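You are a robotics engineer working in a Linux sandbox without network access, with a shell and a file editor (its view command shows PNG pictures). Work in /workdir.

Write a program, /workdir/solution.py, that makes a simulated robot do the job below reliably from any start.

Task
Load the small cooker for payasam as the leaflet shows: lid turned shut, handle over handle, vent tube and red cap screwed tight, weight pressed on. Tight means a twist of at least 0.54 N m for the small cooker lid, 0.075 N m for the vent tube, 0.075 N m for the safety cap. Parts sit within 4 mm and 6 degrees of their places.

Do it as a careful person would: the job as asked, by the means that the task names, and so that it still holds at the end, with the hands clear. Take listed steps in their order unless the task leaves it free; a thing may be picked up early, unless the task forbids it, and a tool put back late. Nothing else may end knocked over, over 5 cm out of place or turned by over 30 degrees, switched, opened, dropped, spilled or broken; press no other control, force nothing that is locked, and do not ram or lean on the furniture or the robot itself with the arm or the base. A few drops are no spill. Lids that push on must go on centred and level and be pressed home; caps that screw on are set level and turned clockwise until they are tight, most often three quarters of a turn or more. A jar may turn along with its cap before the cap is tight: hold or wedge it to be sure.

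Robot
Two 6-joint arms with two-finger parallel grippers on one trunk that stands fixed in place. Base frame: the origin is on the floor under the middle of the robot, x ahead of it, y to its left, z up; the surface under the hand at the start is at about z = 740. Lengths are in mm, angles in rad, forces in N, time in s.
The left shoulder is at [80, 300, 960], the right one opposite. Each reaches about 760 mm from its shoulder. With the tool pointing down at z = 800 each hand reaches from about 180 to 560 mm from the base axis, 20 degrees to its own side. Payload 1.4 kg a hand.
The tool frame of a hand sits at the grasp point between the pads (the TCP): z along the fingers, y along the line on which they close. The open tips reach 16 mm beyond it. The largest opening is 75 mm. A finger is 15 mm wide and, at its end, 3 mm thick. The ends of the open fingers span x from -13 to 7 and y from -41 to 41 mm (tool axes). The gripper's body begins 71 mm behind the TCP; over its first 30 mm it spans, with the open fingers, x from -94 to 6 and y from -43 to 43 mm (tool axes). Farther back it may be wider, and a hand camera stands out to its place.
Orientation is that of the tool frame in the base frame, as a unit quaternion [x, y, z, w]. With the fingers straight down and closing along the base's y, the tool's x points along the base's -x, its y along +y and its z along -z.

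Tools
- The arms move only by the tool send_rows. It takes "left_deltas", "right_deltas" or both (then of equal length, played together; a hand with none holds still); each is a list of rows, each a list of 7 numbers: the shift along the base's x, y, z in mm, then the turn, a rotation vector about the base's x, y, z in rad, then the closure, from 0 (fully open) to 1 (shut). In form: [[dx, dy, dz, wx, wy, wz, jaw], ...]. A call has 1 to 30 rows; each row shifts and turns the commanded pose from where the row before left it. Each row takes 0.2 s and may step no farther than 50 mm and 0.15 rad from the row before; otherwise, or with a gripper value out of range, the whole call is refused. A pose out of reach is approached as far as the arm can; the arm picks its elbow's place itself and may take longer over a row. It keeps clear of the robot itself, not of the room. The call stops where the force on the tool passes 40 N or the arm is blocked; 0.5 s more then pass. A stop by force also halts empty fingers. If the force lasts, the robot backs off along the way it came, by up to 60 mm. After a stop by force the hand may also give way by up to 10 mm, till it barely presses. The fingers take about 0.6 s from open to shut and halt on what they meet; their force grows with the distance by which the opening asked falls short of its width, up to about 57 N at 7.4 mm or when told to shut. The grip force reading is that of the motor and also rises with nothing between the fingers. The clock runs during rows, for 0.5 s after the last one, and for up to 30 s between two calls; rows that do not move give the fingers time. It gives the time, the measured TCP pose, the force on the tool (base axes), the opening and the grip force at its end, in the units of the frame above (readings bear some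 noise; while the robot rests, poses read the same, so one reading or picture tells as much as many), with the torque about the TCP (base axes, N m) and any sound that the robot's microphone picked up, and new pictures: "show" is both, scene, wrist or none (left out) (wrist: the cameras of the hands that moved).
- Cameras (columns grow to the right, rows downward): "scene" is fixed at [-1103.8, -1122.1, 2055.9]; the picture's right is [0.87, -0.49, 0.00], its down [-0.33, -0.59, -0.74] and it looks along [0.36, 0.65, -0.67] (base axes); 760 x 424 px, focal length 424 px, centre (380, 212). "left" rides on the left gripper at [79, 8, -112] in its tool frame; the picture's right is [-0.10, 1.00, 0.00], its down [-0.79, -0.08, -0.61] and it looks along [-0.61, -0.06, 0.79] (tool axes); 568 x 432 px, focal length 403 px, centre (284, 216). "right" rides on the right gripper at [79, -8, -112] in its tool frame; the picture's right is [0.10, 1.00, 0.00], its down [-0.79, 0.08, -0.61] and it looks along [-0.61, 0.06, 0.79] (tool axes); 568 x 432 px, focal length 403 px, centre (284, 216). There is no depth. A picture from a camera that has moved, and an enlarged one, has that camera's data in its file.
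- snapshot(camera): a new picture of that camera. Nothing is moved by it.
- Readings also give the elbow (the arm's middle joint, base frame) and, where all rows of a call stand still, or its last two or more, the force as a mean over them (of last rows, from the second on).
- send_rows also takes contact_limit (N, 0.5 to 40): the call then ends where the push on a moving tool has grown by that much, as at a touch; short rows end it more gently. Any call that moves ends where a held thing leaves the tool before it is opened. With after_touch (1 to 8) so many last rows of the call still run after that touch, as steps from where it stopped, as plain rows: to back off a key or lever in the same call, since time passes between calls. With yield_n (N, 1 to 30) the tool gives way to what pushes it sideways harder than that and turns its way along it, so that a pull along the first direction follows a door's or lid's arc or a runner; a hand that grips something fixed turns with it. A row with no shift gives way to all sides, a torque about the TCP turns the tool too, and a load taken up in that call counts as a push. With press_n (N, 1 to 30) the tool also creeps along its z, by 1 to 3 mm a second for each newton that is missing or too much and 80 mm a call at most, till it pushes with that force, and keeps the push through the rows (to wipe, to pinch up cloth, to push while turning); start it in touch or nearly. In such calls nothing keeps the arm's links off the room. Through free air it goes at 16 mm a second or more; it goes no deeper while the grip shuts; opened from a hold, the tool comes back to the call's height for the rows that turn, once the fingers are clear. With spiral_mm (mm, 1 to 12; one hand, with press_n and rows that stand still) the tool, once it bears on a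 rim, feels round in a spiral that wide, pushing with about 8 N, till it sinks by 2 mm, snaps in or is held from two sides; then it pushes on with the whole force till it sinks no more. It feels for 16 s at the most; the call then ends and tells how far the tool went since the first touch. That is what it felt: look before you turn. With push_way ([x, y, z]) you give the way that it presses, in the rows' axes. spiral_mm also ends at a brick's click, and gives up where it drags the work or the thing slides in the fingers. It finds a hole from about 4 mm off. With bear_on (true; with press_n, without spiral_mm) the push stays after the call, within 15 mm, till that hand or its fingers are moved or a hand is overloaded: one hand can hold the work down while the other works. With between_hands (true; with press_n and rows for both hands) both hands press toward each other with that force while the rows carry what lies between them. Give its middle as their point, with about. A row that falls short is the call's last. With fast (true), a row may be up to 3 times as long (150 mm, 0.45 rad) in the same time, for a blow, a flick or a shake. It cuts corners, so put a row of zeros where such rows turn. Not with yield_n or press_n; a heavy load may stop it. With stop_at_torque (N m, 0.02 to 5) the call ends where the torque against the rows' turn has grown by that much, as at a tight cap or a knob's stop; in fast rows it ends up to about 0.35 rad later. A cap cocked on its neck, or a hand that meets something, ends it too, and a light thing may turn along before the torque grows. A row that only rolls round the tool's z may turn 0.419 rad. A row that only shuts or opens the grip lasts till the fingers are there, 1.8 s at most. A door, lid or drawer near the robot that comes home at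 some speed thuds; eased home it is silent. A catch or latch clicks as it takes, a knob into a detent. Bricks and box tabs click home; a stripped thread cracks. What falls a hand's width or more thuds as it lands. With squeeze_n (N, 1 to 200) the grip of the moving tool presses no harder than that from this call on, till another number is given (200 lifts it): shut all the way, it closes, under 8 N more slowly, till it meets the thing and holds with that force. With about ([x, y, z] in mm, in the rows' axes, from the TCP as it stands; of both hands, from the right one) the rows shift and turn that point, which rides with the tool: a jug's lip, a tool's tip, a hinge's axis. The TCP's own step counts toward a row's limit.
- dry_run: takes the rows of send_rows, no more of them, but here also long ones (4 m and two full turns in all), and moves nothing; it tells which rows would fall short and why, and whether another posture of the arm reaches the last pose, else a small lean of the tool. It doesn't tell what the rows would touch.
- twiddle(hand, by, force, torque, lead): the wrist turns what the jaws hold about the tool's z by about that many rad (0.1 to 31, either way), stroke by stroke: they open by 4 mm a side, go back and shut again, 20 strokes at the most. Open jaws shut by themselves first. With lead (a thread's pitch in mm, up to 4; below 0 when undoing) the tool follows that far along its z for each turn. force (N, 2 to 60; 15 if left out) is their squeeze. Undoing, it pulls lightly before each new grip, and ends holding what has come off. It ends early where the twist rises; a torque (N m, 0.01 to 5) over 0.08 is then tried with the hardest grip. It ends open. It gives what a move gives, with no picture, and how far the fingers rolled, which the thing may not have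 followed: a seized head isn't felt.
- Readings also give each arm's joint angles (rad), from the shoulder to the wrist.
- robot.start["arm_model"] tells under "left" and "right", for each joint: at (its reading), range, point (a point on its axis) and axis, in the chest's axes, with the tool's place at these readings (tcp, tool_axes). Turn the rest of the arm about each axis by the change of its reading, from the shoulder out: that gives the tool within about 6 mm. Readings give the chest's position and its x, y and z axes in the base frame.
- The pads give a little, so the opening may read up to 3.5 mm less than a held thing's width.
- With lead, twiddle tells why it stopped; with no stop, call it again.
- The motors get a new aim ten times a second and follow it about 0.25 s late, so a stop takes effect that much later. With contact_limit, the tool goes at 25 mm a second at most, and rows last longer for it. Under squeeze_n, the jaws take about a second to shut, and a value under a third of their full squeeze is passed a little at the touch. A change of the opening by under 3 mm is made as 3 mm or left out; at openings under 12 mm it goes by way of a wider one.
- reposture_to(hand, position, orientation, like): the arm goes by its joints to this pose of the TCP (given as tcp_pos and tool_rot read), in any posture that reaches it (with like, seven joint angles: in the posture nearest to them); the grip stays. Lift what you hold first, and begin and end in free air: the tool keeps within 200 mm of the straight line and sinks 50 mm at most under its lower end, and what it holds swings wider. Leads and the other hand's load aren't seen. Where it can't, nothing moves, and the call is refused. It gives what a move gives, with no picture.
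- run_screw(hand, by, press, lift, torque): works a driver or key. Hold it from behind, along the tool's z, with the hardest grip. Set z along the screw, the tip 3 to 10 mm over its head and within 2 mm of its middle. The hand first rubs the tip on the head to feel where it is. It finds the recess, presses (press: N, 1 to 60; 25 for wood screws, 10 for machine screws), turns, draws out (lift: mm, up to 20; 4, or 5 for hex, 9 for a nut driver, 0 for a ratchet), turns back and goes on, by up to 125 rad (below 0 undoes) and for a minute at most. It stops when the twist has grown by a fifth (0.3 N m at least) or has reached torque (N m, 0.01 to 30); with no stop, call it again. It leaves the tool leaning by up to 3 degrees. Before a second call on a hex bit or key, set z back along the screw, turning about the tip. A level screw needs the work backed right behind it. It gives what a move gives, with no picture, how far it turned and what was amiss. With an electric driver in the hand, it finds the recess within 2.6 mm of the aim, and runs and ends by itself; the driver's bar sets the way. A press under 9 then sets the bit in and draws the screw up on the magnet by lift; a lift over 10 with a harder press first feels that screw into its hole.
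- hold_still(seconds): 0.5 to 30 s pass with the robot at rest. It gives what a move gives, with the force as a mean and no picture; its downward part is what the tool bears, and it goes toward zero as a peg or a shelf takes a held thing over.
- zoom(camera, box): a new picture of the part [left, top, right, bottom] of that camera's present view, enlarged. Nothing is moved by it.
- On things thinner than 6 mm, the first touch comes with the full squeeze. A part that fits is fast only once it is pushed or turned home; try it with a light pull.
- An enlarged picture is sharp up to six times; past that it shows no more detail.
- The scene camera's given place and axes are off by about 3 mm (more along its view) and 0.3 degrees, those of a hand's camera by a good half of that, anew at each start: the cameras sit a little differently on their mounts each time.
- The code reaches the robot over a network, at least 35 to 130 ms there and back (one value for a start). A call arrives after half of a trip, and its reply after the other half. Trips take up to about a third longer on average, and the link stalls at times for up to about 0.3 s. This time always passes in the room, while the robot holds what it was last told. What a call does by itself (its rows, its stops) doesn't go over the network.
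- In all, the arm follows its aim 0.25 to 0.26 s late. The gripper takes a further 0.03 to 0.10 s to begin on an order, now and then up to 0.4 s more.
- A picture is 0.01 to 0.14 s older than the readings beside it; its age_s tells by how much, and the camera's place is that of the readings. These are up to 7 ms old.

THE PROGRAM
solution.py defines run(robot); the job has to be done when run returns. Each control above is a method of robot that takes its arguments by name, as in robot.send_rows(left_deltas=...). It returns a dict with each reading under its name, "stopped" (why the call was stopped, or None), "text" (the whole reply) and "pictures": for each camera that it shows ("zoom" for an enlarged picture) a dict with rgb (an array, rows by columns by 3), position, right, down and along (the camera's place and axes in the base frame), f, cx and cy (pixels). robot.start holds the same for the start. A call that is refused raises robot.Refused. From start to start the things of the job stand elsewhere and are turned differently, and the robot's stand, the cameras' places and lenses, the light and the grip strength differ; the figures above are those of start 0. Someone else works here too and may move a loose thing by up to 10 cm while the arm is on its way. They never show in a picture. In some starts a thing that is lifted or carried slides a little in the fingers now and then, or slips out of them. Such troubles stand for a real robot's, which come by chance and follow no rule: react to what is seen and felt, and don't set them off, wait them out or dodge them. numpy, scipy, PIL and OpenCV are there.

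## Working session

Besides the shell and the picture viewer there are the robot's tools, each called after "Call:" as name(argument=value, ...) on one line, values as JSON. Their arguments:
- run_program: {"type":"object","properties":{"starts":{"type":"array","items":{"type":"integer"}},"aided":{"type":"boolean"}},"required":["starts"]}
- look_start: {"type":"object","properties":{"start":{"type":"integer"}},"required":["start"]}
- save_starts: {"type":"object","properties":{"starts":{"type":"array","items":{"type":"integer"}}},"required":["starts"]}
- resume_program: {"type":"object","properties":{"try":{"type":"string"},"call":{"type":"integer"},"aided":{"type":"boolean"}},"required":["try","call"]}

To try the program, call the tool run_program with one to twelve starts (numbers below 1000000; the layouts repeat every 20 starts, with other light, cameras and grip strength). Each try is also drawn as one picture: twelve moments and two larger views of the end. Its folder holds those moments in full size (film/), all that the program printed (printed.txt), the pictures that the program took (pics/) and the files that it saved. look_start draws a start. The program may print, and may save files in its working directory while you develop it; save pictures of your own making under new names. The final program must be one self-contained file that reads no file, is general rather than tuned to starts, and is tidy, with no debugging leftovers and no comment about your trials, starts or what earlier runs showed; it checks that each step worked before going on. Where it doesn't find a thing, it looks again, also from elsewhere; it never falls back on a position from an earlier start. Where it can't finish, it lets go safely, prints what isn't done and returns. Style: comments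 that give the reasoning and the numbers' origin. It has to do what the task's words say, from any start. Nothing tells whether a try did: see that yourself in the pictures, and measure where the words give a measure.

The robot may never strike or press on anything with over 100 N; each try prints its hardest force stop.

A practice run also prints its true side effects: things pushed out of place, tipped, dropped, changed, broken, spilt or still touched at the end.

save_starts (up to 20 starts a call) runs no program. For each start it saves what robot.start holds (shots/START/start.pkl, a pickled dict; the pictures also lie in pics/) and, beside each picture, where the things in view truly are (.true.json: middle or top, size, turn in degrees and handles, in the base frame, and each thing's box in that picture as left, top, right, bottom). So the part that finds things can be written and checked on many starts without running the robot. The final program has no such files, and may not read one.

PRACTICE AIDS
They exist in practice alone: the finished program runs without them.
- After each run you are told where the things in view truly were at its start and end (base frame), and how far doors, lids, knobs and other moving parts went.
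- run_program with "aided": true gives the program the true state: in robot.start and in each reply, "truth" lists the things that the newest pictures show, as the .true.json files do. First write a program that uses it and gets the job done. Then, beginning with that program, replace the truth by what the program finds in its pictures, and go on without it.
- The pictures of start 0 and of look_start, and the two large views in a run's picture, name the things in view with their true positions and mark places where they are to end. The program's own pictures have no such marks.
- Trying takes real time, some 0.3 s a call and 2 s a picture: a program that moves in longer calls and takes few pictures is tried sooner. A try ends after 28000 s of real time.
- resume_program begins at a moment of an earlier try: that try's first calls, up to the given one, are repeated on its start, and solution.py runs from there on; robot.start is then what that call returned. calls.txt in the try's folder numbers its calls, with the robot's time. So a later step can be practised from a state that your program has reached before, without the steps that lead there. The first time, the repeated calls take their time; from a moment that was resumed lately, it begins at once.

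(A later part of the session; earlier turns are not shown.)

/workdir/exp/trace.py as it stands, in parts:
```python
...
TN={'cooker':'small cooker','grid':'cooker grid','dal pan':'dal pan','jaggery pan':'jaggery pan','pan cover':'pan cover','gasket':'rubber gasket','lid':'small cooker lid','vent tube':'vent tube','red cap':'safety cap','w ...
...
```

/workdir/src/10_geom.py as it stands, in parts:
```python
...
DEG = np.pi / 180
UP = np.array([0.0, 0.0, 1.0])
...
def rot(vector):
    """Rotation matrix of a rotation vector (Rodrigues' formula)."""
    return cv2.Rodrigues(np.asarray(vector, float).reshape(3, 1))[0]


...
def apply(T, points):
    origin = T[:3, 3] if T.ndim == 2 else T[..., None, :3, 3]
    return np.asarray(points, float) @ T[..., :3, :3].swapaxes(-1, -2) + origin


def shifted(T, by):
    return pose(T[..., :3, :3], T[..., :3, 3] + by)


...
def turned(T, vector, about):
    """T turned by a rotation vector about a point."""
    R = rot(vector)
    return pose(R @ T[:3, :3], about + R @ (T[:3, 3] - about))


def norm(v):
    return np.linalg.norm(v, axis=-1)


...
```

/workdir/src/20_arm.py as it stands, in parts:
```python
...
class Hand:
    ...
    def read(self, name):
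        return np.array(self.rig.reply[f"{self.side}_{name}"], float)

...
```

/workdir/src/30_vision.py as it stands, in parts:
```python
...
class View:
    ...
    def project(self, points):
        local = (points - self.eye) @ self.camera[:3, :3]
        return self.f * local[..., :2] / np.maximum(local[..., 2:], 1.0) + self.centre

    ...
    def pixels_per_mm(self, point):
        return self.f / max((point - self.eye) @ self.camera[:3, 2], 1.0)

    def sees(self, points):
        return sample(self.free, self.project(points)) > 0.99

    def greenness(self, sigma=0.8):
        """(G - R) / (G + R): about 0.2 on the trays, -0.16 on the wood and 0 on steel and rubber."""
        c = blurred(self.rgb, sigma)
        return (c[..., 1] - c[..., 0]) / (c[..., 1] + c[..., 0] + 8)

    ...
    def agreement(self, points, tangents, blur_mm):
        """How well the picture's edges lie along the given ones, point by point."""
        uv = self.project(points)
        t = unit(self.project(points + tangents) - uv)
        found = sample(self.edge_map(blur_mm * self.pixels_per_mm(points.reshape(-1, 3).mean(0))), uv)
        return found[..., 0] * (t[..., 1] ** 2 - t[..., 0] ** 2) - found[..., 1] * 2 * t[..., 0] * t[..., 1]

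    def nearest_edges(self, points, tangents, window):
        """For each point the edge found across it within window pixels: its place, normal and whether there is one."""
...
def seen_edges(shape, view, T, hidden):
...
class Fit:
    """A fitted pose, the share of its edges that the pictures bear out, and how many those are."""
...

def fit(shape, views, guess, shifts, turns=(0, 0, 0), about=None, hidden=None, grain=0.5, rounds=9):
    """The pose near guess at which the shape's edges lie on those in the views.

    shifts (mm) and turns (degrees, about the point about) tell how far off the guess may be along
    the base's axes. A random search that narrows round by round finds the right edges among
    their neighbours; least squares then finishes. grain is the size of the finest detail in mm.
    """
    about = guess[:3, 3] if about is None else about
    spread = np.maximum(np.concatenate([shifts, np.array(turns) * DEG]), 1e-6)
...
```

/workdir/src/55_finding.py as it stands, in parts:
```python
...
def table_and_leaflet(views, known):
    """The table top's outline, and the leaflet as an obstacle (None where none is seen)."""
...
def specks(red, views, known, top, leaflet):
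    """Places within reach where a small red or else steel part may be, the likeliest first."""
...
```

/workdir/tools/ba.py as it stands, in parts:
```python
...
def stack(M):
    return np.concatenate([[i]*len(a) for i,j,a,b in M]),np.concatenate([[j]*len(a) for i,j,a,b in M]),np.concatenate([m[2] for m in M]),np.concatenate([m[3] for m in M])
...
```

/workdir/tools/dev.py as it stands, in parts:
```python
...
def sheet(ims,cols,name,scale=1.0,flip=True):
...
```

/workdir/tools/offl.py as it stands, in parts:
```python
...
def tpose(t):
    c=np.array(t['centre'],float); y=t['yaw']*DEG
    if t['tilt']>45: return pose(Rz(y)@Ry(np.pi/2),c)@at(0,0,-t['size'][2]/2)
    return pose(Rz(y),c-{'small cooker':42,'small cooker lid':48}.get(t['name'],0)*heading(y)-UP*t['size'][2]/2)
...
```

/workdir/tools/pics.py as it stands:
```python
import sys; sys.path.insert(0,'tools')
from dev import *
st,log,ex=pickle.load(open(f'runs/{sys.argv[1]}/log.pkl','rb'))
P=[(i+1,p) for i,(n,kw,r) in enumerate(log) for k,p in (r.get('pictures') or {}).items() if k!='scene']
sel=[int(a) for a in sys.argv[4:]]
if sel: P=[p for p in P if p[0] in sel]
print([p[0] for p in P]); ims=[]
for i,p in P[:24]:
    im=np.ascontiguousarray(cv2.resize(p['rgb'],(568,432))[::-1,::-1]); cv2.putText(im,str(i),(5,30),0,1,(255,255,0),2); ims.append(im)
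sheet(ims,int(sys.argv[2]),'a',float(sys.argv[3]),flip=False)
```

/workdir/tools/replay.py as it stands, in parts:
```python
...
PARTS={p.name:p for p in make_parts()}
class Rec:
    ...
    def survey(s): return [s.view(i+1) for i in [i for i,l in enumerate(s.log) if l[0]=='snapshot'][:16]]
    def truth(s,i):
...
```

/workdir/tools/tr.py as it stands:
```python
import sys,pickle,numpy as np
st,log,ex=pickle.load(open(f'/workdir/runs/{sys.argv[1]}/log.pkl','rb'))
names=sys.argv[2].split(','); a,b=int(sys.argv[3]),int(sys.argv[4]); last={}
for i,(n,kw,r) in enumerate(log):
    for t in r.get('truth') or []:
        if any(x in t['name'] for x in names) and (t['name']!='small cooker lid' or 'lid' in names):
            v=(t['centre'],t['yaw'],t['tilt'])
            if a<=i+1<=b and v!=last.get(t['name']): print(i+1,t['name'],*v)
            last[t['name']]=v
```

View /workdir/pics/a.png

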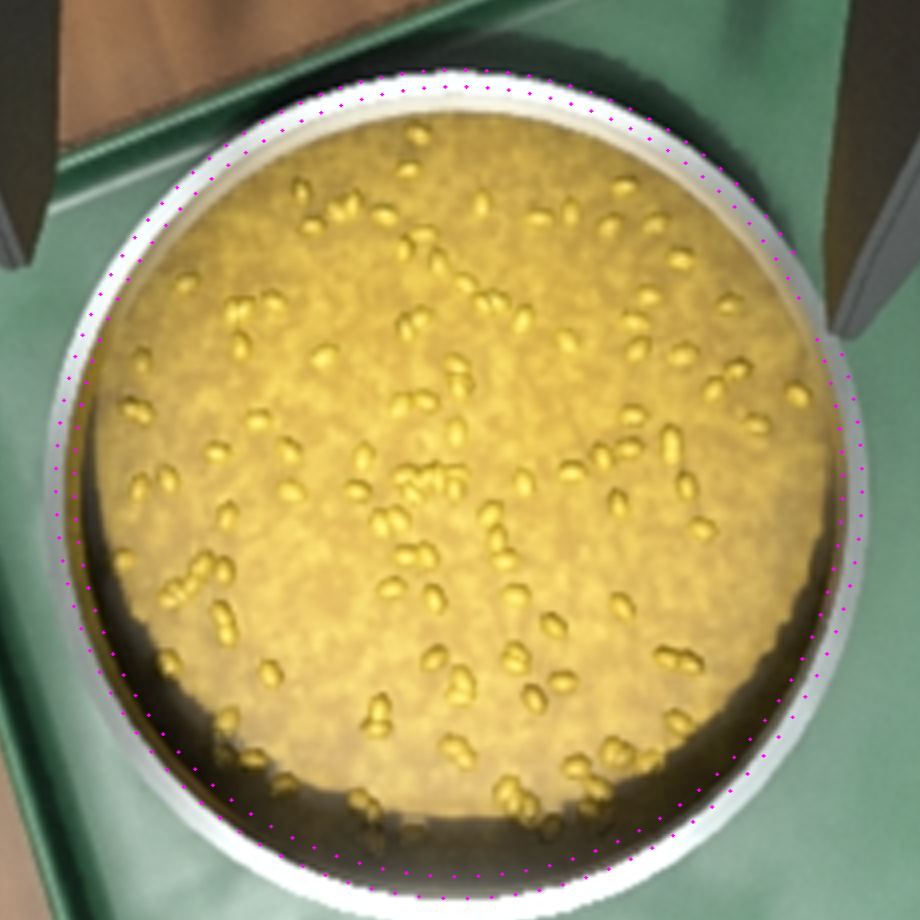

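```bash
cd /workdir && python3 - <<'E'
s=open('src/30_vision.py').read()
i=s.index('def fit(shape')
new='''class Search:
    """Seeks the pose near a guess at which a shape's edges lie on those in the views.

    shifts (mm) and turns (degrees, about the point about) tell how far off the guess may be along
    the base's axes. grain is the size of the finest detail in mm. A pose is given as six numbers x.
    """

    def __init__(self, shape, views, guess, shifts, turns=(0, 0, 0), about=None, hidden=None, grain=0.5):
        self.shape, self.views, self.guess, self.hidden, self.grain = shape, views, guess, hidden, grain
        self.about = guess[:3, 3] if about is None else about
        self.spread = np.maximum(np.concatenate([shifts, np.array(turns) * DEG]), 1e-6)
        self.random = np.random.default_rng(0)

    def placed(self, x):
        return shifted(turned(self.guess, x[3:], self.about), x[:3])

    def edges(self, x):
        seen = [(view, *seen_edges(self.shape, view, self.placed(x), self.hidden)) for view in self.views]
        return [entry for entry in seen if len(entry[1])]

    def ranked(self, x, scatter, count, smear):
        """Random poses round x, best first, and the blur at which they were told apart."""
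        trials = x + self.random.standard_normal((count, 6)) @ scatter.T
        turn = (Rotation.from_rotvec(trials[:, 3:]).as_matrix() @ rot(x[3:]).T).transpose(0, 2, 1)
        score, blur, edges = -0.002 * ((trials / self.spread) ** 2).sum(1), self.grain, self.edges(x)
        total = sum(len(points) for _, points, _ in edges)
        stride = total // 180 + 1
        for view, points, tangents in edges:
            moved = (points[::stride] - self.about - x[:3]) @ turn + self.about + trials[:, None, :3]
            blur = max(self.grain, smear * np.sqrt(((moved - points[::stride]) ** 2).sum(2).mean()))
            score += view.agreement(moved, tangents[::stride] @ turn, blur).sum(1) * stride / total * (blur / self.grain) ** 0.5
        return trials[np.argsort(-score)], blur

    def narrow(self, x, scatter, rounds):
        """A random search that draws closer round its best finds round by round."""
        for _ in range(rounds):
            best, blur = self.ranked(x, scatter, 400, 0.25)
            x = best[:8].mean(0)
            scatter = np.linalg.cholesky(np.cov(best[:25].T) * 1.2 + np.diag((0.02 * self.spread) ** 2))
            if blur <= self.grain:
                break
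        return x

    def polish(self, x):
        """Least squares on the nearest edges."""
        for window in (2.0, 1.5, 1.2, 1.2):
            normal_matrix, gradient, misses = np.diag(self.spread ** -2.0), -x / self.spread ** 2, [[9.0]]
            for view, points, tangents in self.edges(x):
                pixel = max(1.0, 0.4 * self.grain * view.pixels_per_mm(points.mean(0)))
                edge, normal, found = view.nearest_edges(points, tangents, window * pixel)
                uv = view.project(points)
                miss = np.where(found, ((edge - uv) * normal).sum(1) / pixel, 9.0)
                moves = [*np.eye(3), *(np.cross(axis, points - self.about - x[:3]) for axis in np.eye(3))]
                J = np.stack([((view.project(points + 1e-3 * m) - uv) * normal).sum(1) for m in moves], 1) * 1e3 / pixel
                # Neighbouring points err together, so each counts as if it were good to a whole pixel.
                weight = found / (1 + (miss / 0.5) ** 2) ** 2
                normal_matrix += J.T @ (J * weight[:, None])
                gradient += J.T @ (miss * weight)
                misses.append(miss)
            x = x + np.linalg.solve(normal_matrix, gradient)
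        hits = np.abs(np.concatenate(misses)) < 0.6
        return Fit(self.placed(x), hits.mean(), hits.sum())

    def best(self):
        """A rim has edges side by side, and the first find may lie on the wrong one: so try round it, too."""
        first = self.narrow(np.zeros(6), np.diag(self.spread), 9)
        reach = np.minimum(self.spread, np.repeat([5 * self.grain, 2 * DEG], 3))
        trials, starts = self.ranked(first, np.diag(reach), 1500, 0.0)[0][:40], [first]
        for trial in trials:
            if len(starts) < 4 and min(norm((trial - start)[:2]) for start in starts) > 2 * self.grain:
                starts.append(self.narrow(trial, np.diag(0.3 * reach), 2))
        return max(map(self.polish, starts), key=lambda found: found.support)


def fit(*arguments, **options):
    return Search(*arguments, **options).best()
'''
open('src/30_vision.py','w').write(s[:i]+new)
E
cat > /tmp/z2.py <<'E'
import sys; sys.path.insert(0,'/workdir/tools')
from replay import *
for run in ('027_start0','027_start1'):
  r=Rec(run); seen=set()
  for f in r.extra['fits']:
    i,n=f[0],f[1]
    if n not in PARTS or (i,n) in seen or f[5]<0.25: continue
    seen.add((i,n)); v=r.view(i); p=PARTS[n]; g=f[3]; t=time.time()
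    F=fit(p.shape,[v],g,(6,6,3),(0,0,3*p.handled),apply(g,UP*p.circles[0][1]))
    print(i,n,f'{f[5]:.2f}->{F.support:.2f}',F.place-f[2][:3,3],f'{time.time()-t:.2f}')
E
python3 /tmp/z2.py
```

```text
55 cooker 0.76->0.74 [-0.01 -0.02 -0.04] 0.19
58 cooker 0.70->0.70 [-0.34  0.03  0.41] 0.15
71 cooker 0.74->0.79 [0.04 0.03 0.11] 0.12
74 cooker 0.66->0.73 [0.14 0.12 0.44] 0.20
78 grid 0.84->0.83 [-0.04  0.03 -0.1 ] 0.12
83 grid 0.86->0.87 [-0.07  0.02  0.04] 0.17
100 cooker 0.47->0.62 [-1.14  1.44  2.15] 0.16
113 cooker 0.76->0.78 [0.09 0.1  0.31] 0.17
116 cooker 0.65->0.67 [ 0.74  0.84 -0.06] 0.15
127 cooker 0.77->0.78 [-0.02 -0.02 -0.02] 0.20
130 cooker 0.68->0.71 [0.2  0.19 0.66] 0.18
137 grid 0.76->0.76 [-0.21 -0.4   0.34] 0.16
148 grid 0.85->0.18 [ 6.74 -1.57  1.76] 0.18
167 cooker 0.29->0.15 [7.49 4.1  1.84] 0.19
173 cooker 0.43->0.43 [-0.01  0.01  0.01] 0.16
183 cooker 0.42->0.46 [-0.01 -0.    0.02] 0.16
193 cooker 0.43->0.43 [0. 0. 0.] 0.16
203 cooker 0.43->0.43 [-0.   -0.    0.01] 0.15
213 cooker 0.42->0.45 [-0.01 -0.01  0.02] 0.15
223 cooker 0.42->0.44 [0.01 0.   0.01] 0.16
233 cooker 0.42->0.43 [-0.02 -0.    0.01] 0.15
243 cooker 0.45->0.44 [-0. -0. -0.] 0.15
253 cooker 0.42->0.42 [-0.   -0.    0.01] 0.15
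263 cooker 0.42->0.45 [-0.   -0.01 -0.01] 0.15
273 cooker 0.44->0.45 [ 0. -0. -0.] 0.16
56 cooker 0.53->0.54 [-0.03 -0.    0.08] 0.14
59 cooker 0.76->0.77 [-0.02 -0.06  0.04] 0.13
71 cooker 0.50->0.53 [-0.25  0.03  0.54] 0.14
74 cooker 0.57->0.63 [-0.12  0.22  0.08] 0.14
88 cooker 0.74->0.77 [0.05 0.01 0.1 ] 0.16
93 cooker 0.78->0.77 [-0.05  0.01  0.05] 0.15
107 cooker 0.73->0.73 [0.01 0.01 0.03] 0.16
112 cooker 0.48->0.78 [ 0.73  0.97 -0.1 ] 0.15
127 cooker 0.77->0.77 [-0.02  0.01 -0.04] 0.15
131 cooker 0.66->0.69 [0.21 0.28 0.77] 0.19
135 grid 0.76->0.76 [-0.    0.01  0.  ] 0.16
138 grid 0.79->0.79 [-0.01  0.    0.01] 0.17
152 cooker 0.75->0.74 [-0.01 -0.   -0.02] 0.16
156 cooker 0.66->0.69 [0.19 0.24 0.66] 0.19
160 dal pan 0.34->0.69 [-0.82 -1.4   4.2 ] 0.13
163 dal pan 0.73->0.27 [-1.89  0.61 -2.43] 0.17
170 dal pan 0.73->0.69 [-1.    0.32  0.81] 0.15
188 cooker 0.71->0.73 [0.25 0.09 0.53] 0.16
192 cooker 0.65->0.68 [0.2  0.23 0.68] 0.19
196 dal pan 0.29->0.68 [-0.47 -1.56  3.96] 0.14
199 dal pan 0.33->0.34 [-0.01 -0.01 -0.04] 0.16
213 cooker 0.75->0.75 [0.15 0.04 0.3 ] 0.16
217 cooker 0.69->0.69 [0.23 0.31 0.91] 0.18
224 dal pan 0.30->0.31 [ 0.81  2.66 -1.67] 0.18
236 dal pan 0.72->0.36 [ 8.52 -3.   -6.95] 0.17
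254 cooker 0.74->0.74 [0.06 0.02 0.13] 0.17
258 cooker 0.68->0.67 [-0.  0.  0.] 0.19
262 jaggery pan 0.61->0.64 [-0.04 -0.01  0.14] 0.14
266 jaggery pan 0.50->0.50 [-0.11  0.01  0.55] 0.14
276 jaggery pan 0.73->0.67 [-0.59 -0.66  0.98] 0.16
296 cooker 0.74->0.79 [0.13 0.04 0.27] 0.17
300 cooker 0.69->0.70 [0.18 0.26 0.71] 0.19
304 jaggery pan 0.40->0.56 [-0.93 -1.07  3.91] 0.12
308 jaggery pan 0.29->0.31 [-0.12  0.01  0.31] 0.11
317 jaggery pan 0.83->0.78 [ 0.35  0.25 -0.38] 0.16
336 cooker 0.74->0.77 [0.13 0.03 0.26] 0.16
340 cooker 0.66->0.68 [0.19 0.21 0.66] 0.16
340 jaggery pan 0.28->0.44 [-4.14  0.18 14.82] 0.15
344 jaggery pan 0.38->0.69 [-0.58 -0.85  3.29] 0.14
348 jaggery pan 0.30->0.28 [0.   0.43 1.43] 0.13
359 jaggery pan 0.77->0.78 [-0.6  -0.66  0.87] 0.16
378 cooker 0.76->0.78 [0.04 0.02 0.09] 0.16
382 cooker 0.68->0.68 [0.21 0.28 0.81] 0.16
382 pan cover 0.67->0.63 [-0.12 -0.05 -1.72] 0.12
385 pan cover 0.30->0.65 [ 3.19  1.73 -7.33] 0.13
397 cooker 0.32->0.71 [2.29 0.09 5.79] 0.17
401 cooker 0.62->0.65 [-0.01  0.07  0.12] 0.18
401 pan cover 0.54->0.50 [-1.32 -0.3   7.63] 0.11
404 pan cover 0.37->0.54 [ 0.75  1.49 -3.33] 0.15
415 cooker 0.70->0.75 [0.09 0.02 0.17] 0.15
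419 cooker 0.66->0.68 [0.21 0.29 0.81] 0.20
419 pan cover 0.68->0.67 [-0.13 -0.05 -1.43] 0.13
422 pan cover 0.54->0.67 [ 0.82  0.06 -1.22] 0.14
435 cooker 0.34->0.69 [ 2.51 -0.07  5.92] 0.17
439 cooker 0.59->0.62 [-0.03  0.12  0.2 ] 0.18
442 gasket 0.58->0.59 [ 0.47 -0.46 -0.38] 0.17
445 gasket 0.55->0.59 [ 1.07 -2.9  -2.52] 0.14
456 gasket 0.63->0.50 [-1.24  0.58  2.19] 0.16
456 cooker 0.82->0.59 [ 0.05 -0.08 -0.07] 0.15
472 cooker 0.78->0.23 [ -1.24  -1.14 -13.49] 0.21
476 cooker 0.54->0.53 [ 0.   -0.   -0.01] 0.17
484 cooker 0.33->0.50 [1.33 0.91 3.72] 0.16
492 cooker 0.34->0.50 [1.37 0.87 3.88] 0.16
500 cooker 0.35->0.38 [-0.15  0.56 -0.42] 0.18
508 cooker 0.32->0.50 [1.44 0.81 3.65] 0.17
516 cooker 0.31->0.50 [1.4  0.85 3.75] 0.17
524 cooker 0.38->0.38 [-0.27  0.66 -0.28] 0.17
532 cooker 0.33->0.50 [1.35 0.9  3.86] 0.16
540 cooker 0.34->0.47 [1.49 0.79 3.48] 0.16
548 cooker 0.35->0.52 [1.39 0.85 3.79] 0.17
556 cooker 0.34->0.52 [1.37 0.89 3.75] 0.17
564 cooker 0.36->0.52 [1.33 0.89 3.98] 0.16
572 cooker 0.31->0.51 [1.41 0.84 3.61] 0.17
580 cooker 0.36->0.52 [1.39 0.83 3.87] 0.17
588 cooker 0.37->0.39 [ 0.11 -0.07 -0.2 ] 0.18
596 cooker 0.35->0.51 [1.4  0.81 3.88] 0.18
604 cooker 0.33->0.35 [ 0.31 -0.34 -0.57] 0.16
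612 cooker 0.32->0.52 [1.45 0.83 3.61] 0.17
620 cooker 0.34->0.53 [1.4  0.86 3.67] 0.17
628 cooker 0.34->0.38 [ 0.29 -0.27 -0.43] 0.17
636 cooker 0.40->0.50 [1.34 0.86 3.97] 0.16
644 cooker 0.31->0.50 [1.38 0.9  3.79] 0.17
652 cooker 0.30->0.51 [1.5  0.78 3.45] 0.16
660 cooker 0.35->0.53 [1.36 0.83 3.85] 0.16
668 cooker 0.39->0.52 [1.3  0.92 4.1 ] 0.16
676 cooker 0.36->0.51 [1.3  0.91 3.91] 0.15
684 cooker 0.32->0.52 [1.45 0.84 3.55] 0.16
692 cooker 0.33->0.51 [1.39 0.88 3.8 ] 0.16
700 cooker 0.33->0.38 [ 0.29 -0.24 -0.29] 0.15
708 cooker 0.34->0.51 [1.37 0.85 3.87] 0.17
716 cooker 0.31->0.37 [ 0.24 -0.21 -0.44] 0.17
720 cooker 0.27->0.52 [  2.82   2.81 -11.58] 0.17
724 cooker 0.35->0.52 [1.31 0.89 3.86] 0.18
732 cooker 0.40->0.55 [1.27 0.93 3.97] 0.18
740 cooker 0.34->0.51 [1.37 0.85 3.82] 0.17
748 cooker 0.33->0.50 [1.39 0.8  3.63] 0.16
756 cooker 0.35->0.38 [ 0.18 -0.17 -0.24] 0.16
764 cooker 0.33->0.50 [1.48 0.81 3.63] 0.16
772 cooker 0.37->0.38 [ 0.19 -0.14 -0.18] 0.17
780 cooker 0.34->0.52 [1.33 0.86 3.91] 0.17
788 cooker 0.33->0.52 [1.33 0.88 3.77] 0.17
796 cooker 0.32->0.39 [ 0.43 -0.34 -0.56] 0.17
804 cooker 0.34->0.52 [1.37 0.89 3.69] 0.17
812 cooker 0.36->0.38 [-0.16  0.48 -0.45] 0.17
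820 cooker 0.33->0.47 [1.36 0.88 3.73] 0.18
828 cooker 0.31->0.37 [ 0.15 -0.12 -0.21] 0.16
836 cooker 0.32->0.39 [ 0.23 -0.28 -0.43] 0.17
844 cooker 0.37->0.41 [-0.24  0.59 -0.35] 0.17
852 cooker 0.33->0.53 [1.41 0.82 3.72] 0.16
860 cooker 0.35->0.51 [1.38 0.86 3.74] 0.17
868 cooker 0.36->0.38 [ 0.06 -0.05 -0.07] 0.17
876 cooker 0.34->0.52 [1.41 0.83 3.88] 0.16
884 cooker 0.40->0.51 [1.33 0.84 3.89] 0.17
892 cooker 0.35->0.52 [1.39 0.83 3.82] 0.16
900 cooker 0.30->0.38 [ 0.33 -0.23 -0.53] 0.16
908 cooker 0.33->0.50 [1.35 0.87 3.73] 0.16
916 cooker 0.31->0.52 [1.59 0.74 3.41] 0.15
924 cooker 0.36->0.46 [1.3  0.9  3.84] 0.16
932 cooker 0.40->0.52 [1.35 0.87 4.01] 0.16
939 cooker 0.33->0.54 [ 1.62 -0.09 -4.  ] 0.18
983 cooker 0.32->0.54 [ 1.64 -0.17 -4.  ] 0.14
989 cooker 0.29->0.44 [ 1.65  0.19 -4.62] 0.17
995 cooker 0.26->0.32 [ 0.08  0.5  -0.91] 0.19
1001 cooker 0.31->0.31 [ 0.   -0.01 -0.  ] 0.17
1007 cooker 0.29->0.30 [-0.02  0.13 -0.07] 0.17
1051 cooker 0.30->0.51 [ 1.56 -0.38 -3.63] 0.18
1095 cooker 0.27->0.54 [ 1.51  0.7  -4.88] 0.16
1101 cooker 0.32->0.45 [ 1.63  0.09 -4.31] 0.17
1145 cooker 0.35->0.53 [ 1.67 -0.01 -4.74] 0.22
1151 cooker 0.27->0.44 [ 1.6   0.31 -4.35] 0.17
1195 cooker 0.33->0.53 [ 1.63  0.06 -4.42] 0.14
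1240 cooker 0.26->0.51 [1.29 0.82 2.65] 0.18
1285 cooker 0.33->0.54 [ 1.64  0.04 -4.32] 0.17
1329 cooker 0.33->0.53 [ 1.65  0.06 -4.57] 0.16
1373 cooker 0.34->0.52 [ 1.66  0.01 -4.64] 0.18
1423 cooker 0.31->0.51 [ 1.57 -0.32 -3.76] 0.16
1429 cooker 0.29->0.45 [ 1.64  0.02 -4.51] 0.18
1435 cooker 0.30->0.44 [ 1.61  0.12 -4.3 ] 0.17
1479 cooker 0.33->0.52 [ 1.66  0.18 -4.77] 0.16
1523 cooker 0.33->0.52 [ 1.68  0.14 -4.76] 0.15
1567 cooker 0.34->0.53 [ 1.67  0.06 -4.55] 0.16
1611 cooker 0.36->0.52 [ 1.66  0.11 -4.66] 0.17
1661 cooker 0.32->0.53 [ 1.67  0.04 -4.47] 0.17
1667 cooker 0.29->0.45 [ 1.62  0.06 -4.26] 0.18
1708 cooker 0.26->0.52 [ 0.83  1.8  -7.35] 0.14
1711 cooker 0.29->0.49 [ 1.53 -0.47 -3.82] 0.18
1755 cooker 0.34->0.52 [ 1.66  0.01 -4.53] 0.18
1758 cooker 0.25->0.47 [ 3.13 -0.57 -5.89] 0.16
1761 cooker 0.25->0.32 [ 0.02  0.76 -1.46] 0.17
1805 cooker 0.34->0.52 [ 1.65  0.07 -4.77] 0.17
1852 cooker 0.50->0.52 [  0.04  -0.04 -11.03] 0.18
1852 gasket 0.36->0.80 [1.57 0.65 9.93] 0.19
1856 gasket 0.88->0.87 [-0.    0.   -0.02] 0.16
1859 gasket 0.75->0.74 [-0.03 -0.03  0.04] 0.17
1870 gasket 0.75->0.44 [-3.48  2.87  4.31] 0.19
1887 cooker 0.45->0.44 [0. 0. 0.] 0.18
1891 cooker 0.49->0.46 [ -0.03  -0.05 -10.97] 0.19
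1891 gasket 0.34->0.74 [1.48 0.51 7.01] 0.14
1895 gasket 0.84->0.86 [-0.   -0.02  0.12] 0.11
1898 gasket 0.76->0.76 [ 0.01  0.01 -0.01] 0.15
1910 gasket 0.64->0.66 [ 0.4  -0.74 -0.93] 0.16
1910 cooker 0.25->0.17 [-11.06   1.36   3.07] 0.15
1925 cooker 0.46->0.45 [ 0.    0.   -0.01] 0.16
1929 cooker 0.47->0.48 [  0.03   0.   -11.12] 0.18
1929 gasket 0.36->0.78 [1.78 0.21 7.53] 0.13
1933 gasket 0.75->0.83 [ 0.07 -0.03  0.26] 0.11
1936 gasket 0.72->0.73 [ 0.02 -0.01 -0.01] 0.13
1948 gasket 0.62->0.68 [ 0.07 -0.41 -0.64] 0.16
```

```bash
cd /workdir && cat > /tmp/z3.py <<'E'
import sys; sys.path.insert(0,'/workdir/tools')
from replay import *
r=Rec('027_start1'); 
f0=r.extra['fits'][0]; r.view(f0[0])
vs=r.survey(); tr=r.truth(39)
known=[]
for n,p in PARTS.items():
    if not p.small: p.T=tpose(tr[TN[n]]); known.append(p)
c=np.array(tr['safety cap']['centre']); print(c)
top,leaf=table_and_leaflet(vs,known)
print(specks(True,vs,known,top,leaf))
ims=[]
for v in vs:
    if v.sees(c[None])[0]:
        u,w=v.project(c).astype(int); im=np.pad(u8(v),((40,40),(40,40),(0,0)))[w:w+80,u:u+80]; ims.append(cv2.resize(im,(240,240),interpolation=cv2.INTER_CUBIC))
        print(v.greenness()[w,u].round(2),v.rgb[w,u],end='; ')
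sheet(ims,5,'a')
E
python3 /tmp/z3.py
```

```text
[ 424. -448.  751.]
[array([ 422., -448.,  752.])]
-0.09 [240. 206. 112.]; -0.59 [139.  33.  24.]; -0.64 [90. 16. 12.]; -0.57 [143.  35.  27.]; 
```

View /workdir/pics/a.png

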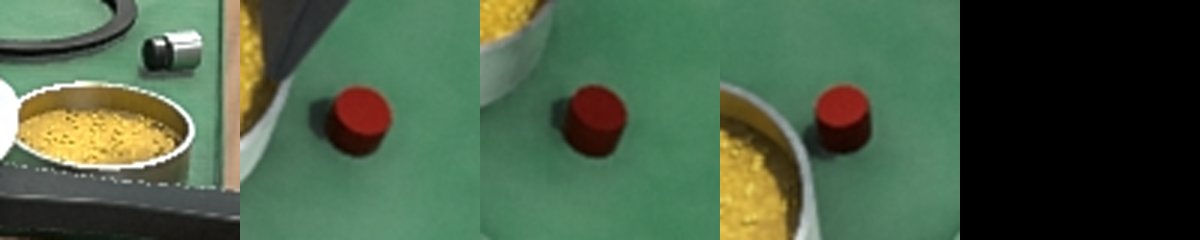

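```bash
cd /workdir && python3 tools/tr.py 027_start1 "safety cap" 0 3000 | head; python3 tools/pics.py 027_start1 2 0.7 51 52; sed -n '/^4[89] /p;/^5[0-2] /p' runs/027_start1/log.txt | cut -c1-200
```

```text
1 safety cap [424.0, -448.0, 751.0] -3.0 0
50 safety cap [457.0, -459.0, 752.0] 1.0 1
51 safety cap [482.0, -467.0, 752.0] 7.0 0
52 safety cap [493.0, -471.0, 752.0] 6.0 0
53 safety cap [496.0, -472.0, 751.0] 6.0 0
[51, 52]
48 zoom {'camera': 'right', 'box': [170, 36, 409, 217]}
49 t107.7 send_rows right {'right_deltas': 1} p[625.7, -436.4, 798.4] F[-3.3, -0.4, 0.1] M[0.03, 0.05, 0.0] w74.9 g0.1  
50 t114.2 send_rows right {'right_deltas': 29} p[424.9, -472.4, 806.0] F[-0.3, 0.3, 0.9] M[0.01, 0.03, 0.02] w74.9 g0.1  
51 snapshot {'camera': 'right'}
52 zoom {'camera': 'right', 'box': [158, 26, 400, 209]}
```

View /workdir/pics/a.png

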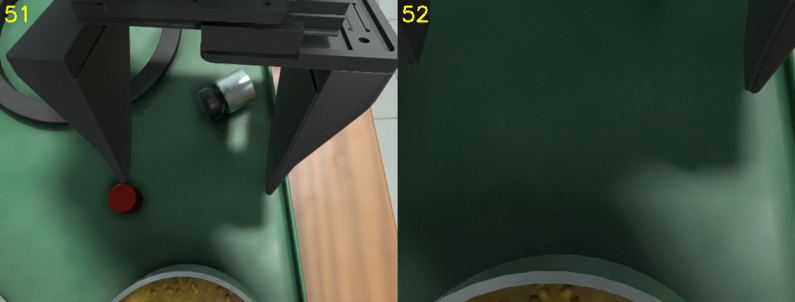

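```bash
cd /workdir && cat exp/e13.py exp/e14.py exp/e15.py | cut -c1-220; ls runs | tr '\n' ' '
```

```text
def rolls(h,c):
    "yaws (about base z) at which vertical tool at c is OK"
    a=bearing(c-SHOULDER[h.side])+np.arange(-130,131,5)*DEG
    return a[h.margin(pose(Rz(a)@DOWN,c))>0.08]
def screw(E,h,n,stud,dia,forces,zc=13,err=(0,0,0)):
    R=E.R;W=E.W;t=W[n]
    a=rolls(h,t.place+UP*19); a=a[len(a)//2]
    P=pose(Rz(a)@DOWN,t.place+UP*(16.4+3))
    pickup(E,h,n,P,dia+14,15); h.look()
    c=stud+UP*(19.4); a=rolls(h,c); R.say('rolls',a[0]/DEG,a[-1]/DEG); hi=a[-1]-0.2
    Q=pose(Rz(hi)@DOWN,c)
    E.go(h,raised(Q,30),(n,),None,True); h.move(raised(Q,8),8); h.settle(raised(Q,8),.5,4); h.look(); E.see(n,cam=h.side)
    d=(stud-t.place)*[1,1,0]; R.say('corr',d); Q=shifted(Q,d+err); h.settle(raised(Q,8),.5,4); E.see(n,cam=h.side)
    s=h.move(raised(Q,-12),2,contact_limit=4); R.say('down',bool(s),gap(Q,h.tool)[0],h.force); E.see(n,cam=h.side); h.look(); R.say('CALL',len(R.log))
    Q=raised(Q,gap(Q,h.tool)[0][2]-.5)
    for f in forces:
        h.grip(f)
        for k in range(3):
            h.follow([turned(Q,[0,0,-x*DEG],Q[:3,3]) for x in range(k*50+10,k*50+51,10)]); 
            R.say(' turn',f,k,gap(Q,h.tool)[0],h.force,h.read('ft_torque'),h.width); E.see(n,cam=h.side)
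        h.open_to(dia+10); h.follow([turned(Q,[0,0,-x*DEG],Q[:3,3]) for x in range(140,-1,-10)]); h.settle(Q,.6,2); E.see(n,'small cooker lid',cam=h.side); h.look()
    h.move(raised(Q,50),10); R.say('CALL',len(R.log))
def run(robot):
    E=Exp(robot,CAL0); h=E.rig.right; W=E.W; pot=W['small cooker']; R=E.R; lid=W['small cooker lid']
    for n in('dal pan','jaggery pan','cooker grid','pan cover','rubber gasket'): W[n].T=None
    h.open_to(60); E.see('small cooker lid','small cooker')
    E.go(h,pose(DOWN,[400,-380,900])); E.see('vent tube','safety cap',cam='right')
    screw(E,h,'vent tube',apply(lid.T,[0,0,50]),20,[8,8,8,8,8,15,30,57])
    R.save()
def rolls(h,c):
    "yaws (about base z) at which vertical tool at c is OK"
    a=bearing(c-SHOULDER[h.side])+np.arange(-130,131,5)*DEG
    return a[h.margin(pose(Rz(a)@DOWN,c))>0.08]
def screw(E,h,n,stud,dia,forces,zc=13,err=(0,0,0)):
    R=E.R;W=E.W;t=W[n]
    a=rolls(h,t.place+UP*19); a=a[len(a)//2]
    P=pose(Rz(a)@DOWN,t.place+UP*(16.4+3))
    pickup(E,h,n,P,dia+14,15); h.look()
    c=stud+UP*(19.4); a=rolls(h,c); R.say('rolls',a[0]/DEG,a[-1]/DEG); hi=a[-1]-0.2
    Q=pose(Rz(hi)@DOWN,c)
    E.go(h,raised(Q,30),(n,),None,True); h.move(raised(Q,8),8); h.settle(raised(Q,8),.5,4); h.look(); E.see(n,cam=h.side)
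    d=(stud-t.place)*[1,1,0]; R.say('corr',d); Q=shifted(Q,d+err); h.settle(raised(Q,8),.5,4); E.see(n,cam=h.side)
    s=h.move(raised(Q,-12),2,contact_limit=4); R.say('down',bool(s),gap(Q,h.tool)[0],h.force); E.see(n,cam=h.side); h.look(); R.say('CALL',len(R.log))
    Q=raised(Q,gap(Q,h.tool)[0][2]-.5)
    for f in forces:
        h.grip(f)
        for k in range(3):
            h.follow([turned(Q,[0,0,-x*DEG],Q[:3,3]) for x in range(k*50+10,k*50+51,10)]); 
            R.snapshot(camera=h.side); R.say(' turn',f,k,h.force,h.read('ft_torque')[2],R.truth[n]['yaw'],R.truth[n]['foot_top_z'],R.truth['small cooker lid']['yaw'])
        h.open_to(dia+10); h.follow([turned(Q,[0,0,-x*DEG],Q[:3,3]) for x in range(140,-1,-10)]); h.settle(Q,.6,2); h.look()
    h.move(raised(Q,50),10); R.say('CALL',len(R.log))

def run(robot):
    E=Exp(robot,CAL0); h=E.rig.right; W=E.W; pot=W['small cooker']; R=E.R; lid=W['small cooker lid']
    for n in('dal pan','jaggery pan','cooker grid','pan cover','rubber gasket'): W[n].T=None
    FIXTURES[1]=Thing("robot", [Box((-100, 170), (-480, 480), (700, 875)), Box((-100, 80), (-100, 100), (700, 1600))], at())
    h.open_to(60); E.see('small cooker lid','small cooker')
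    t=W['whistle weight']; best=standplan(E,h,'whistle weight',14,np.array([380,-560,744.]),25); R.say(best[0],best[4:]); m,G,P,Q,w=best[:5]; n=t.name
    pickup(E,h,n,P,w+14,25); h.look()
    E.go(h,raised(Q,30),(n,),apply(inv(G),t.corners)); h.look(); E.see(n,cam=h.side)
    h.move(raised(Q,8),8); h.settle(raised(Q,8),1,2); s=h.move(raised(Q,-4),2,contact_limit=3); R.say('down',bool(s),gap(Q,h.tool)[0],h.force); E.see(n,cam=h.side)
    h.open_to(w+12); h.move(raised(h.tool,50),10); E.see(n,cam=h.side);R.say('CALL',len(R.log))
    screw(E,h,'safety cap',apply(lid.T,[-55,0,50]),20,[8,8,8,8,8,8,8,8,8,12,15,20,30])
    R.save()
def rolls(h,c):
    a=bearing(c-SHOULDER[h.side])+np.arange(-130,131,5)*DEG
    return a[h.margin(pose(Rz(a)@DOWN,c))>0.08]
def run(robot):
    E=Exp(robot,CAL0); h=E.rig.right; W=E.W; pot=W['small cooker']; R=E.R; lid=W['small cooker lid']
    for n in('dal pan','jaggery pan','cooker grid','pan cover','rubber gasket'): W[n].T=None
    n='safety cap'; t=W[n]; E.see('small cooker lid',n); stud=apply(lid.T,[-55,0,50]); dia=20
    a=rolls(h,t.place+UP*19); a=a[len(a)//2]
    P=pose(Rz(a)@DOWN,t.place+UP*(16.4+1))
    pickup(E,h,n,P,dia+14,25); h.look()
    c=stud+UP*(19.4); a=rolls(h,c); hi=a[-1]-0.2
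    Q=pose(Rz(hi)@DOWN,c)
    E.go(h,raised(Q,30),(n,),None,True); h.move(raised(Q,8),8); h.settle(raised(Q,8),.5,4); h.look(); h.zoom(stud,25); E.see(n,cam=h.side)
    Q=shifted(Q,(stud-t.place)*[1,1,0]); R.say('stud',stud-[*pot.place[:2],0]); R.say('CALL',len(R.log))
    for err in ([3,0,0],[0,-2,0],[0,0,0],[-1.5,1.5,0],[0,4,0],[1,0,0]):
        S=shifted(Q,err); h.move(raised(S,6),4); h.settle(raised(S,5),.5,4); E.see(n,cam=h.side)
        s=h.move(raised(S,-12),2,contact_limit=3); R.say('down',bool(s),gap(Q,h.tool)[0],h.force); E.see(n,cam=h.side)
        t0=E.rig.reply['time']; s=h.send(h.rest(2),press_n=8,spiral_mm=5); R.say('spiral',E.rig.reply['time']-t0,s,gap(Q,h.tool)[0],h.force,h.width,[l for l in E.rig.reply['text'].split('\n') if 'spiral' in l or 'touch' 
        h.look()
        h.move(raised(h.tool,10),3); R.say('up',h.force,h.width); E.see(n,'small cooker lid',cam=h.side)
    R.save()
002_start1 003_start0 004_start0 005_start0 005_start9 006_start0 007_start0 008_start0 009_start0 010_start0 011_start0 012_start0 013_start0 014_start0 015_start0 016_start0 017_start0 018_start0 019_start0 020_start0 021_start0 022_start0 023_start0 024_start0 025_start0 026_start20 026_start21 026_start22 026_start23 026_start24 026_start25 026_start26 026_start27 026_start28 026_start29 027_start0 027_start1 
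```

```bash
cd /workdir && grep '^#' runs/023_start0/log.txt | sed 's/  */ /g' | grep -E 'turn|down' | tail -32 | cut -c1-110; grep '^#' runs/025_start0/log.txt | sed 's/  */ /g' | grep -E 'down|spiral' | cut -c1-130 | head -14; grep -c . runs/022_start0/log.txt;  grep '^#' runs/022_start0/log.txt | sed 's/  */ /g' | grep -E 'turn|down' | tail -9 | cut -c1-110
```

```text
# down True [ 0.25 -1.35 -3.1 ] [ 0. -0.2 -0.2]
# turn 8 0 [-2.65 -1.62 0.4 ] [1.3 0.8 4.1] [0.01 0.05 0.03] 19.5
# turn 8 1 [-4.5 0.01 0.33] [-2.3 -1. -0.7] [0. 0.03 0.02] 19.5
# turn 8 2 [-3.11 2.35 0.2 ] [1.1 2.2 2.7] [-0.02 0.06 0.03] 19.5
# turn 8 0 [-1.84 -1.03 1.32] [-3.6 -1.4 -0.6] [-0.01 -0.03 0.08] 19.5
# turn 8 1 [-3.22 0.28 1. ] [-2.1 -0.5 -0.2] [-0.01 0.04 0.07] 19.5
# turn 8 2 [-2.61 2.24 0.27] [-5.4 -1.1 -0.1] [ 0.05 -0.02 0. ] 19.5
# turn 8 0 [-2.16 -1.25 -0.23] [-3.4 -2.6 0.3] [-0.04 -0.04 0.05] 19.5
# turn 8 1 [-3.82 0.39 0.2 ] [-5.4 -1.1 0.7] [0.02 0.04 0.06] 19.3
# turn 8 2 [-2.69 2.25 0.3 ] [0.9 1.4 0.4] [0.07 0.04 0.02] 19.5
# turn 8 0 [-2.04 -1.32 1.02] [-3.9 -0.4 0.6] [-0.03 -0.03 0.04] 19.5
# turn 8 1 [-3.21 0.19 0.31] [-2.7 -0.9 0.5] [-0.01 -0.01 0.05] 19.5
# turn 8 2 [-2.6 2.24 -0.2 ] [0.8 0.4 4. ] [0.04 0. 0.01] 19.5
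# turn 8 0 [-1.95 -1.45 0.79] [2.2 1.5 2.4] [-0.01 0.07 0.04] 19.5
# turn 8 1 [-3.83 0.38 0.78] [-4.7 -1.6 0.2] [0.04 0.04 0.04] 19.5
# turn 8 2 [-3.03 2.34 -0.24] [-4.4 0.8 0.4] [ 0.04 -0.04 0.03] 19.5
# turn 15 0 [-1.96 -1.27 0.32] [-4.4 -0.7 -1.3] [-0.06 -0.06 0.07] 19.3
# turn 15 1 [-3.31 0.29 0.71] [-0.4 -0.4 0.4] [0. 0.04 0. ] 19.3
# turn 15 2 [-2.82 2.34 0.5 ] [1.7 2.5 3.1] [0. 0.09 0.02] 19.3
# turn 30 0 [-2.06 -0.47 0.44] [-3. -2.1 0.3] [0.05 0.05 0. ] 18.9
# turn 30 1 [-3.32 0.19 0.6 ] [0.2 0.3 0.1] [0.02 0.06 0.04] 18.9
# turn 30 2 [-2.39 2.05 0.33] [-5.7 0.4 -0.6] [ 0.08 -0.05 0.1 ] 18.9
# turn 57 0 [-1.07 -0.22 0.35] [-3.6 -1.3 0.3] [0.02 0.11 0.24] 18.7
# turn 57 1 [-0.32 -0.92 0.05] [-3. -0.4 -0.1] [0.05 0.07 0.24] 18.7
# turn 57 2 [-1.61 1.14 0.09] [-2.4 1. 0.5] [0.01 0.02 0.27] 18.7
# down True [ 3.33 -0.6 -0.57] [-1.1 0.2 0.6]
# spiral 15.600000000000023 stopped in row 2 (right hand): it sank and bears again, or is held from two sides; the commanded pose 
# down True [ 0.43 -2.27 -2.17] [0.3 0.4 2. ]
# spiral 17.199999999999932 None [ 2.54 -3.47 -4.76] [-0.4 1.7 11.7] 18.9 ['the right tool went since the first touch: [1.5, -0.5,
# down True [ 0.31 0.1 -3.2 ] [-0.4 -0.2 1.2]
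# spiral 17.299999999999955 None [-2.98 5.89 -8.87] [ 0.6 -2.9 6.5] 18.9 ['the right tool went since the first touch: [-1.4, 3.5, 
# down True [-0.49 0.99 -2.66] [ 1.1 0.5 -0.5]
# spiral 17.300000000000068 None [-2.49 1.53 -3.76] [1.4 1.5 7.1] 18.9 ['the right tool went since the first touch: [-0.2, -1.1, 0
# down True [ 0.08 4.53 -2.74] [-0.9 0.2 -0.9]
# spiral 17.300000000000068 None [-1.3 3.23 -3.52] [2.3 1.5 7.4] 18.9 ['the right tool went since the first touch: [-0.1, -1.1, 0.
# down True [ 1.52 0.01 -3.02] [0.3 0.7 1.7]
# spiral 17.299999999999955 None [-0.48 0.54 -3.95] [2.2 1.3 7. ] 18.9 ['the right tool went since the first touch: [-0.4, -0.7, 0
923
# down stopped in row 3 (right hand): the force on the tool changed by as much as was asked; the commanded pos
# down stopped in row 2 (right hand): the force on the tool changed by as much as was asked; the commanded pos
# down None [ 0.31 -0.2 -4.07] [-1.5 -0.1 1.8]
# down stopped in row 5 (right hand): the force on the tool changed by as much as was asked; the commanded pos
# down stopped in row 3 (right hand): the force on the tool changed by as much as was asked; the commanded pos
# down stopped in row 7 (right hand): the force on the tool changed by as much as was asked; the commanded pos
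# down stopped in row 2 (right hand): the force on the tool changed by as much as was asked; the commanded pos
# down None [-0.08 -0.11 -3.56] [-0.7 1.5 0.2]
# down None [ 0.38 -0.84 -2.51] [0.4 0.1 0.9]
```

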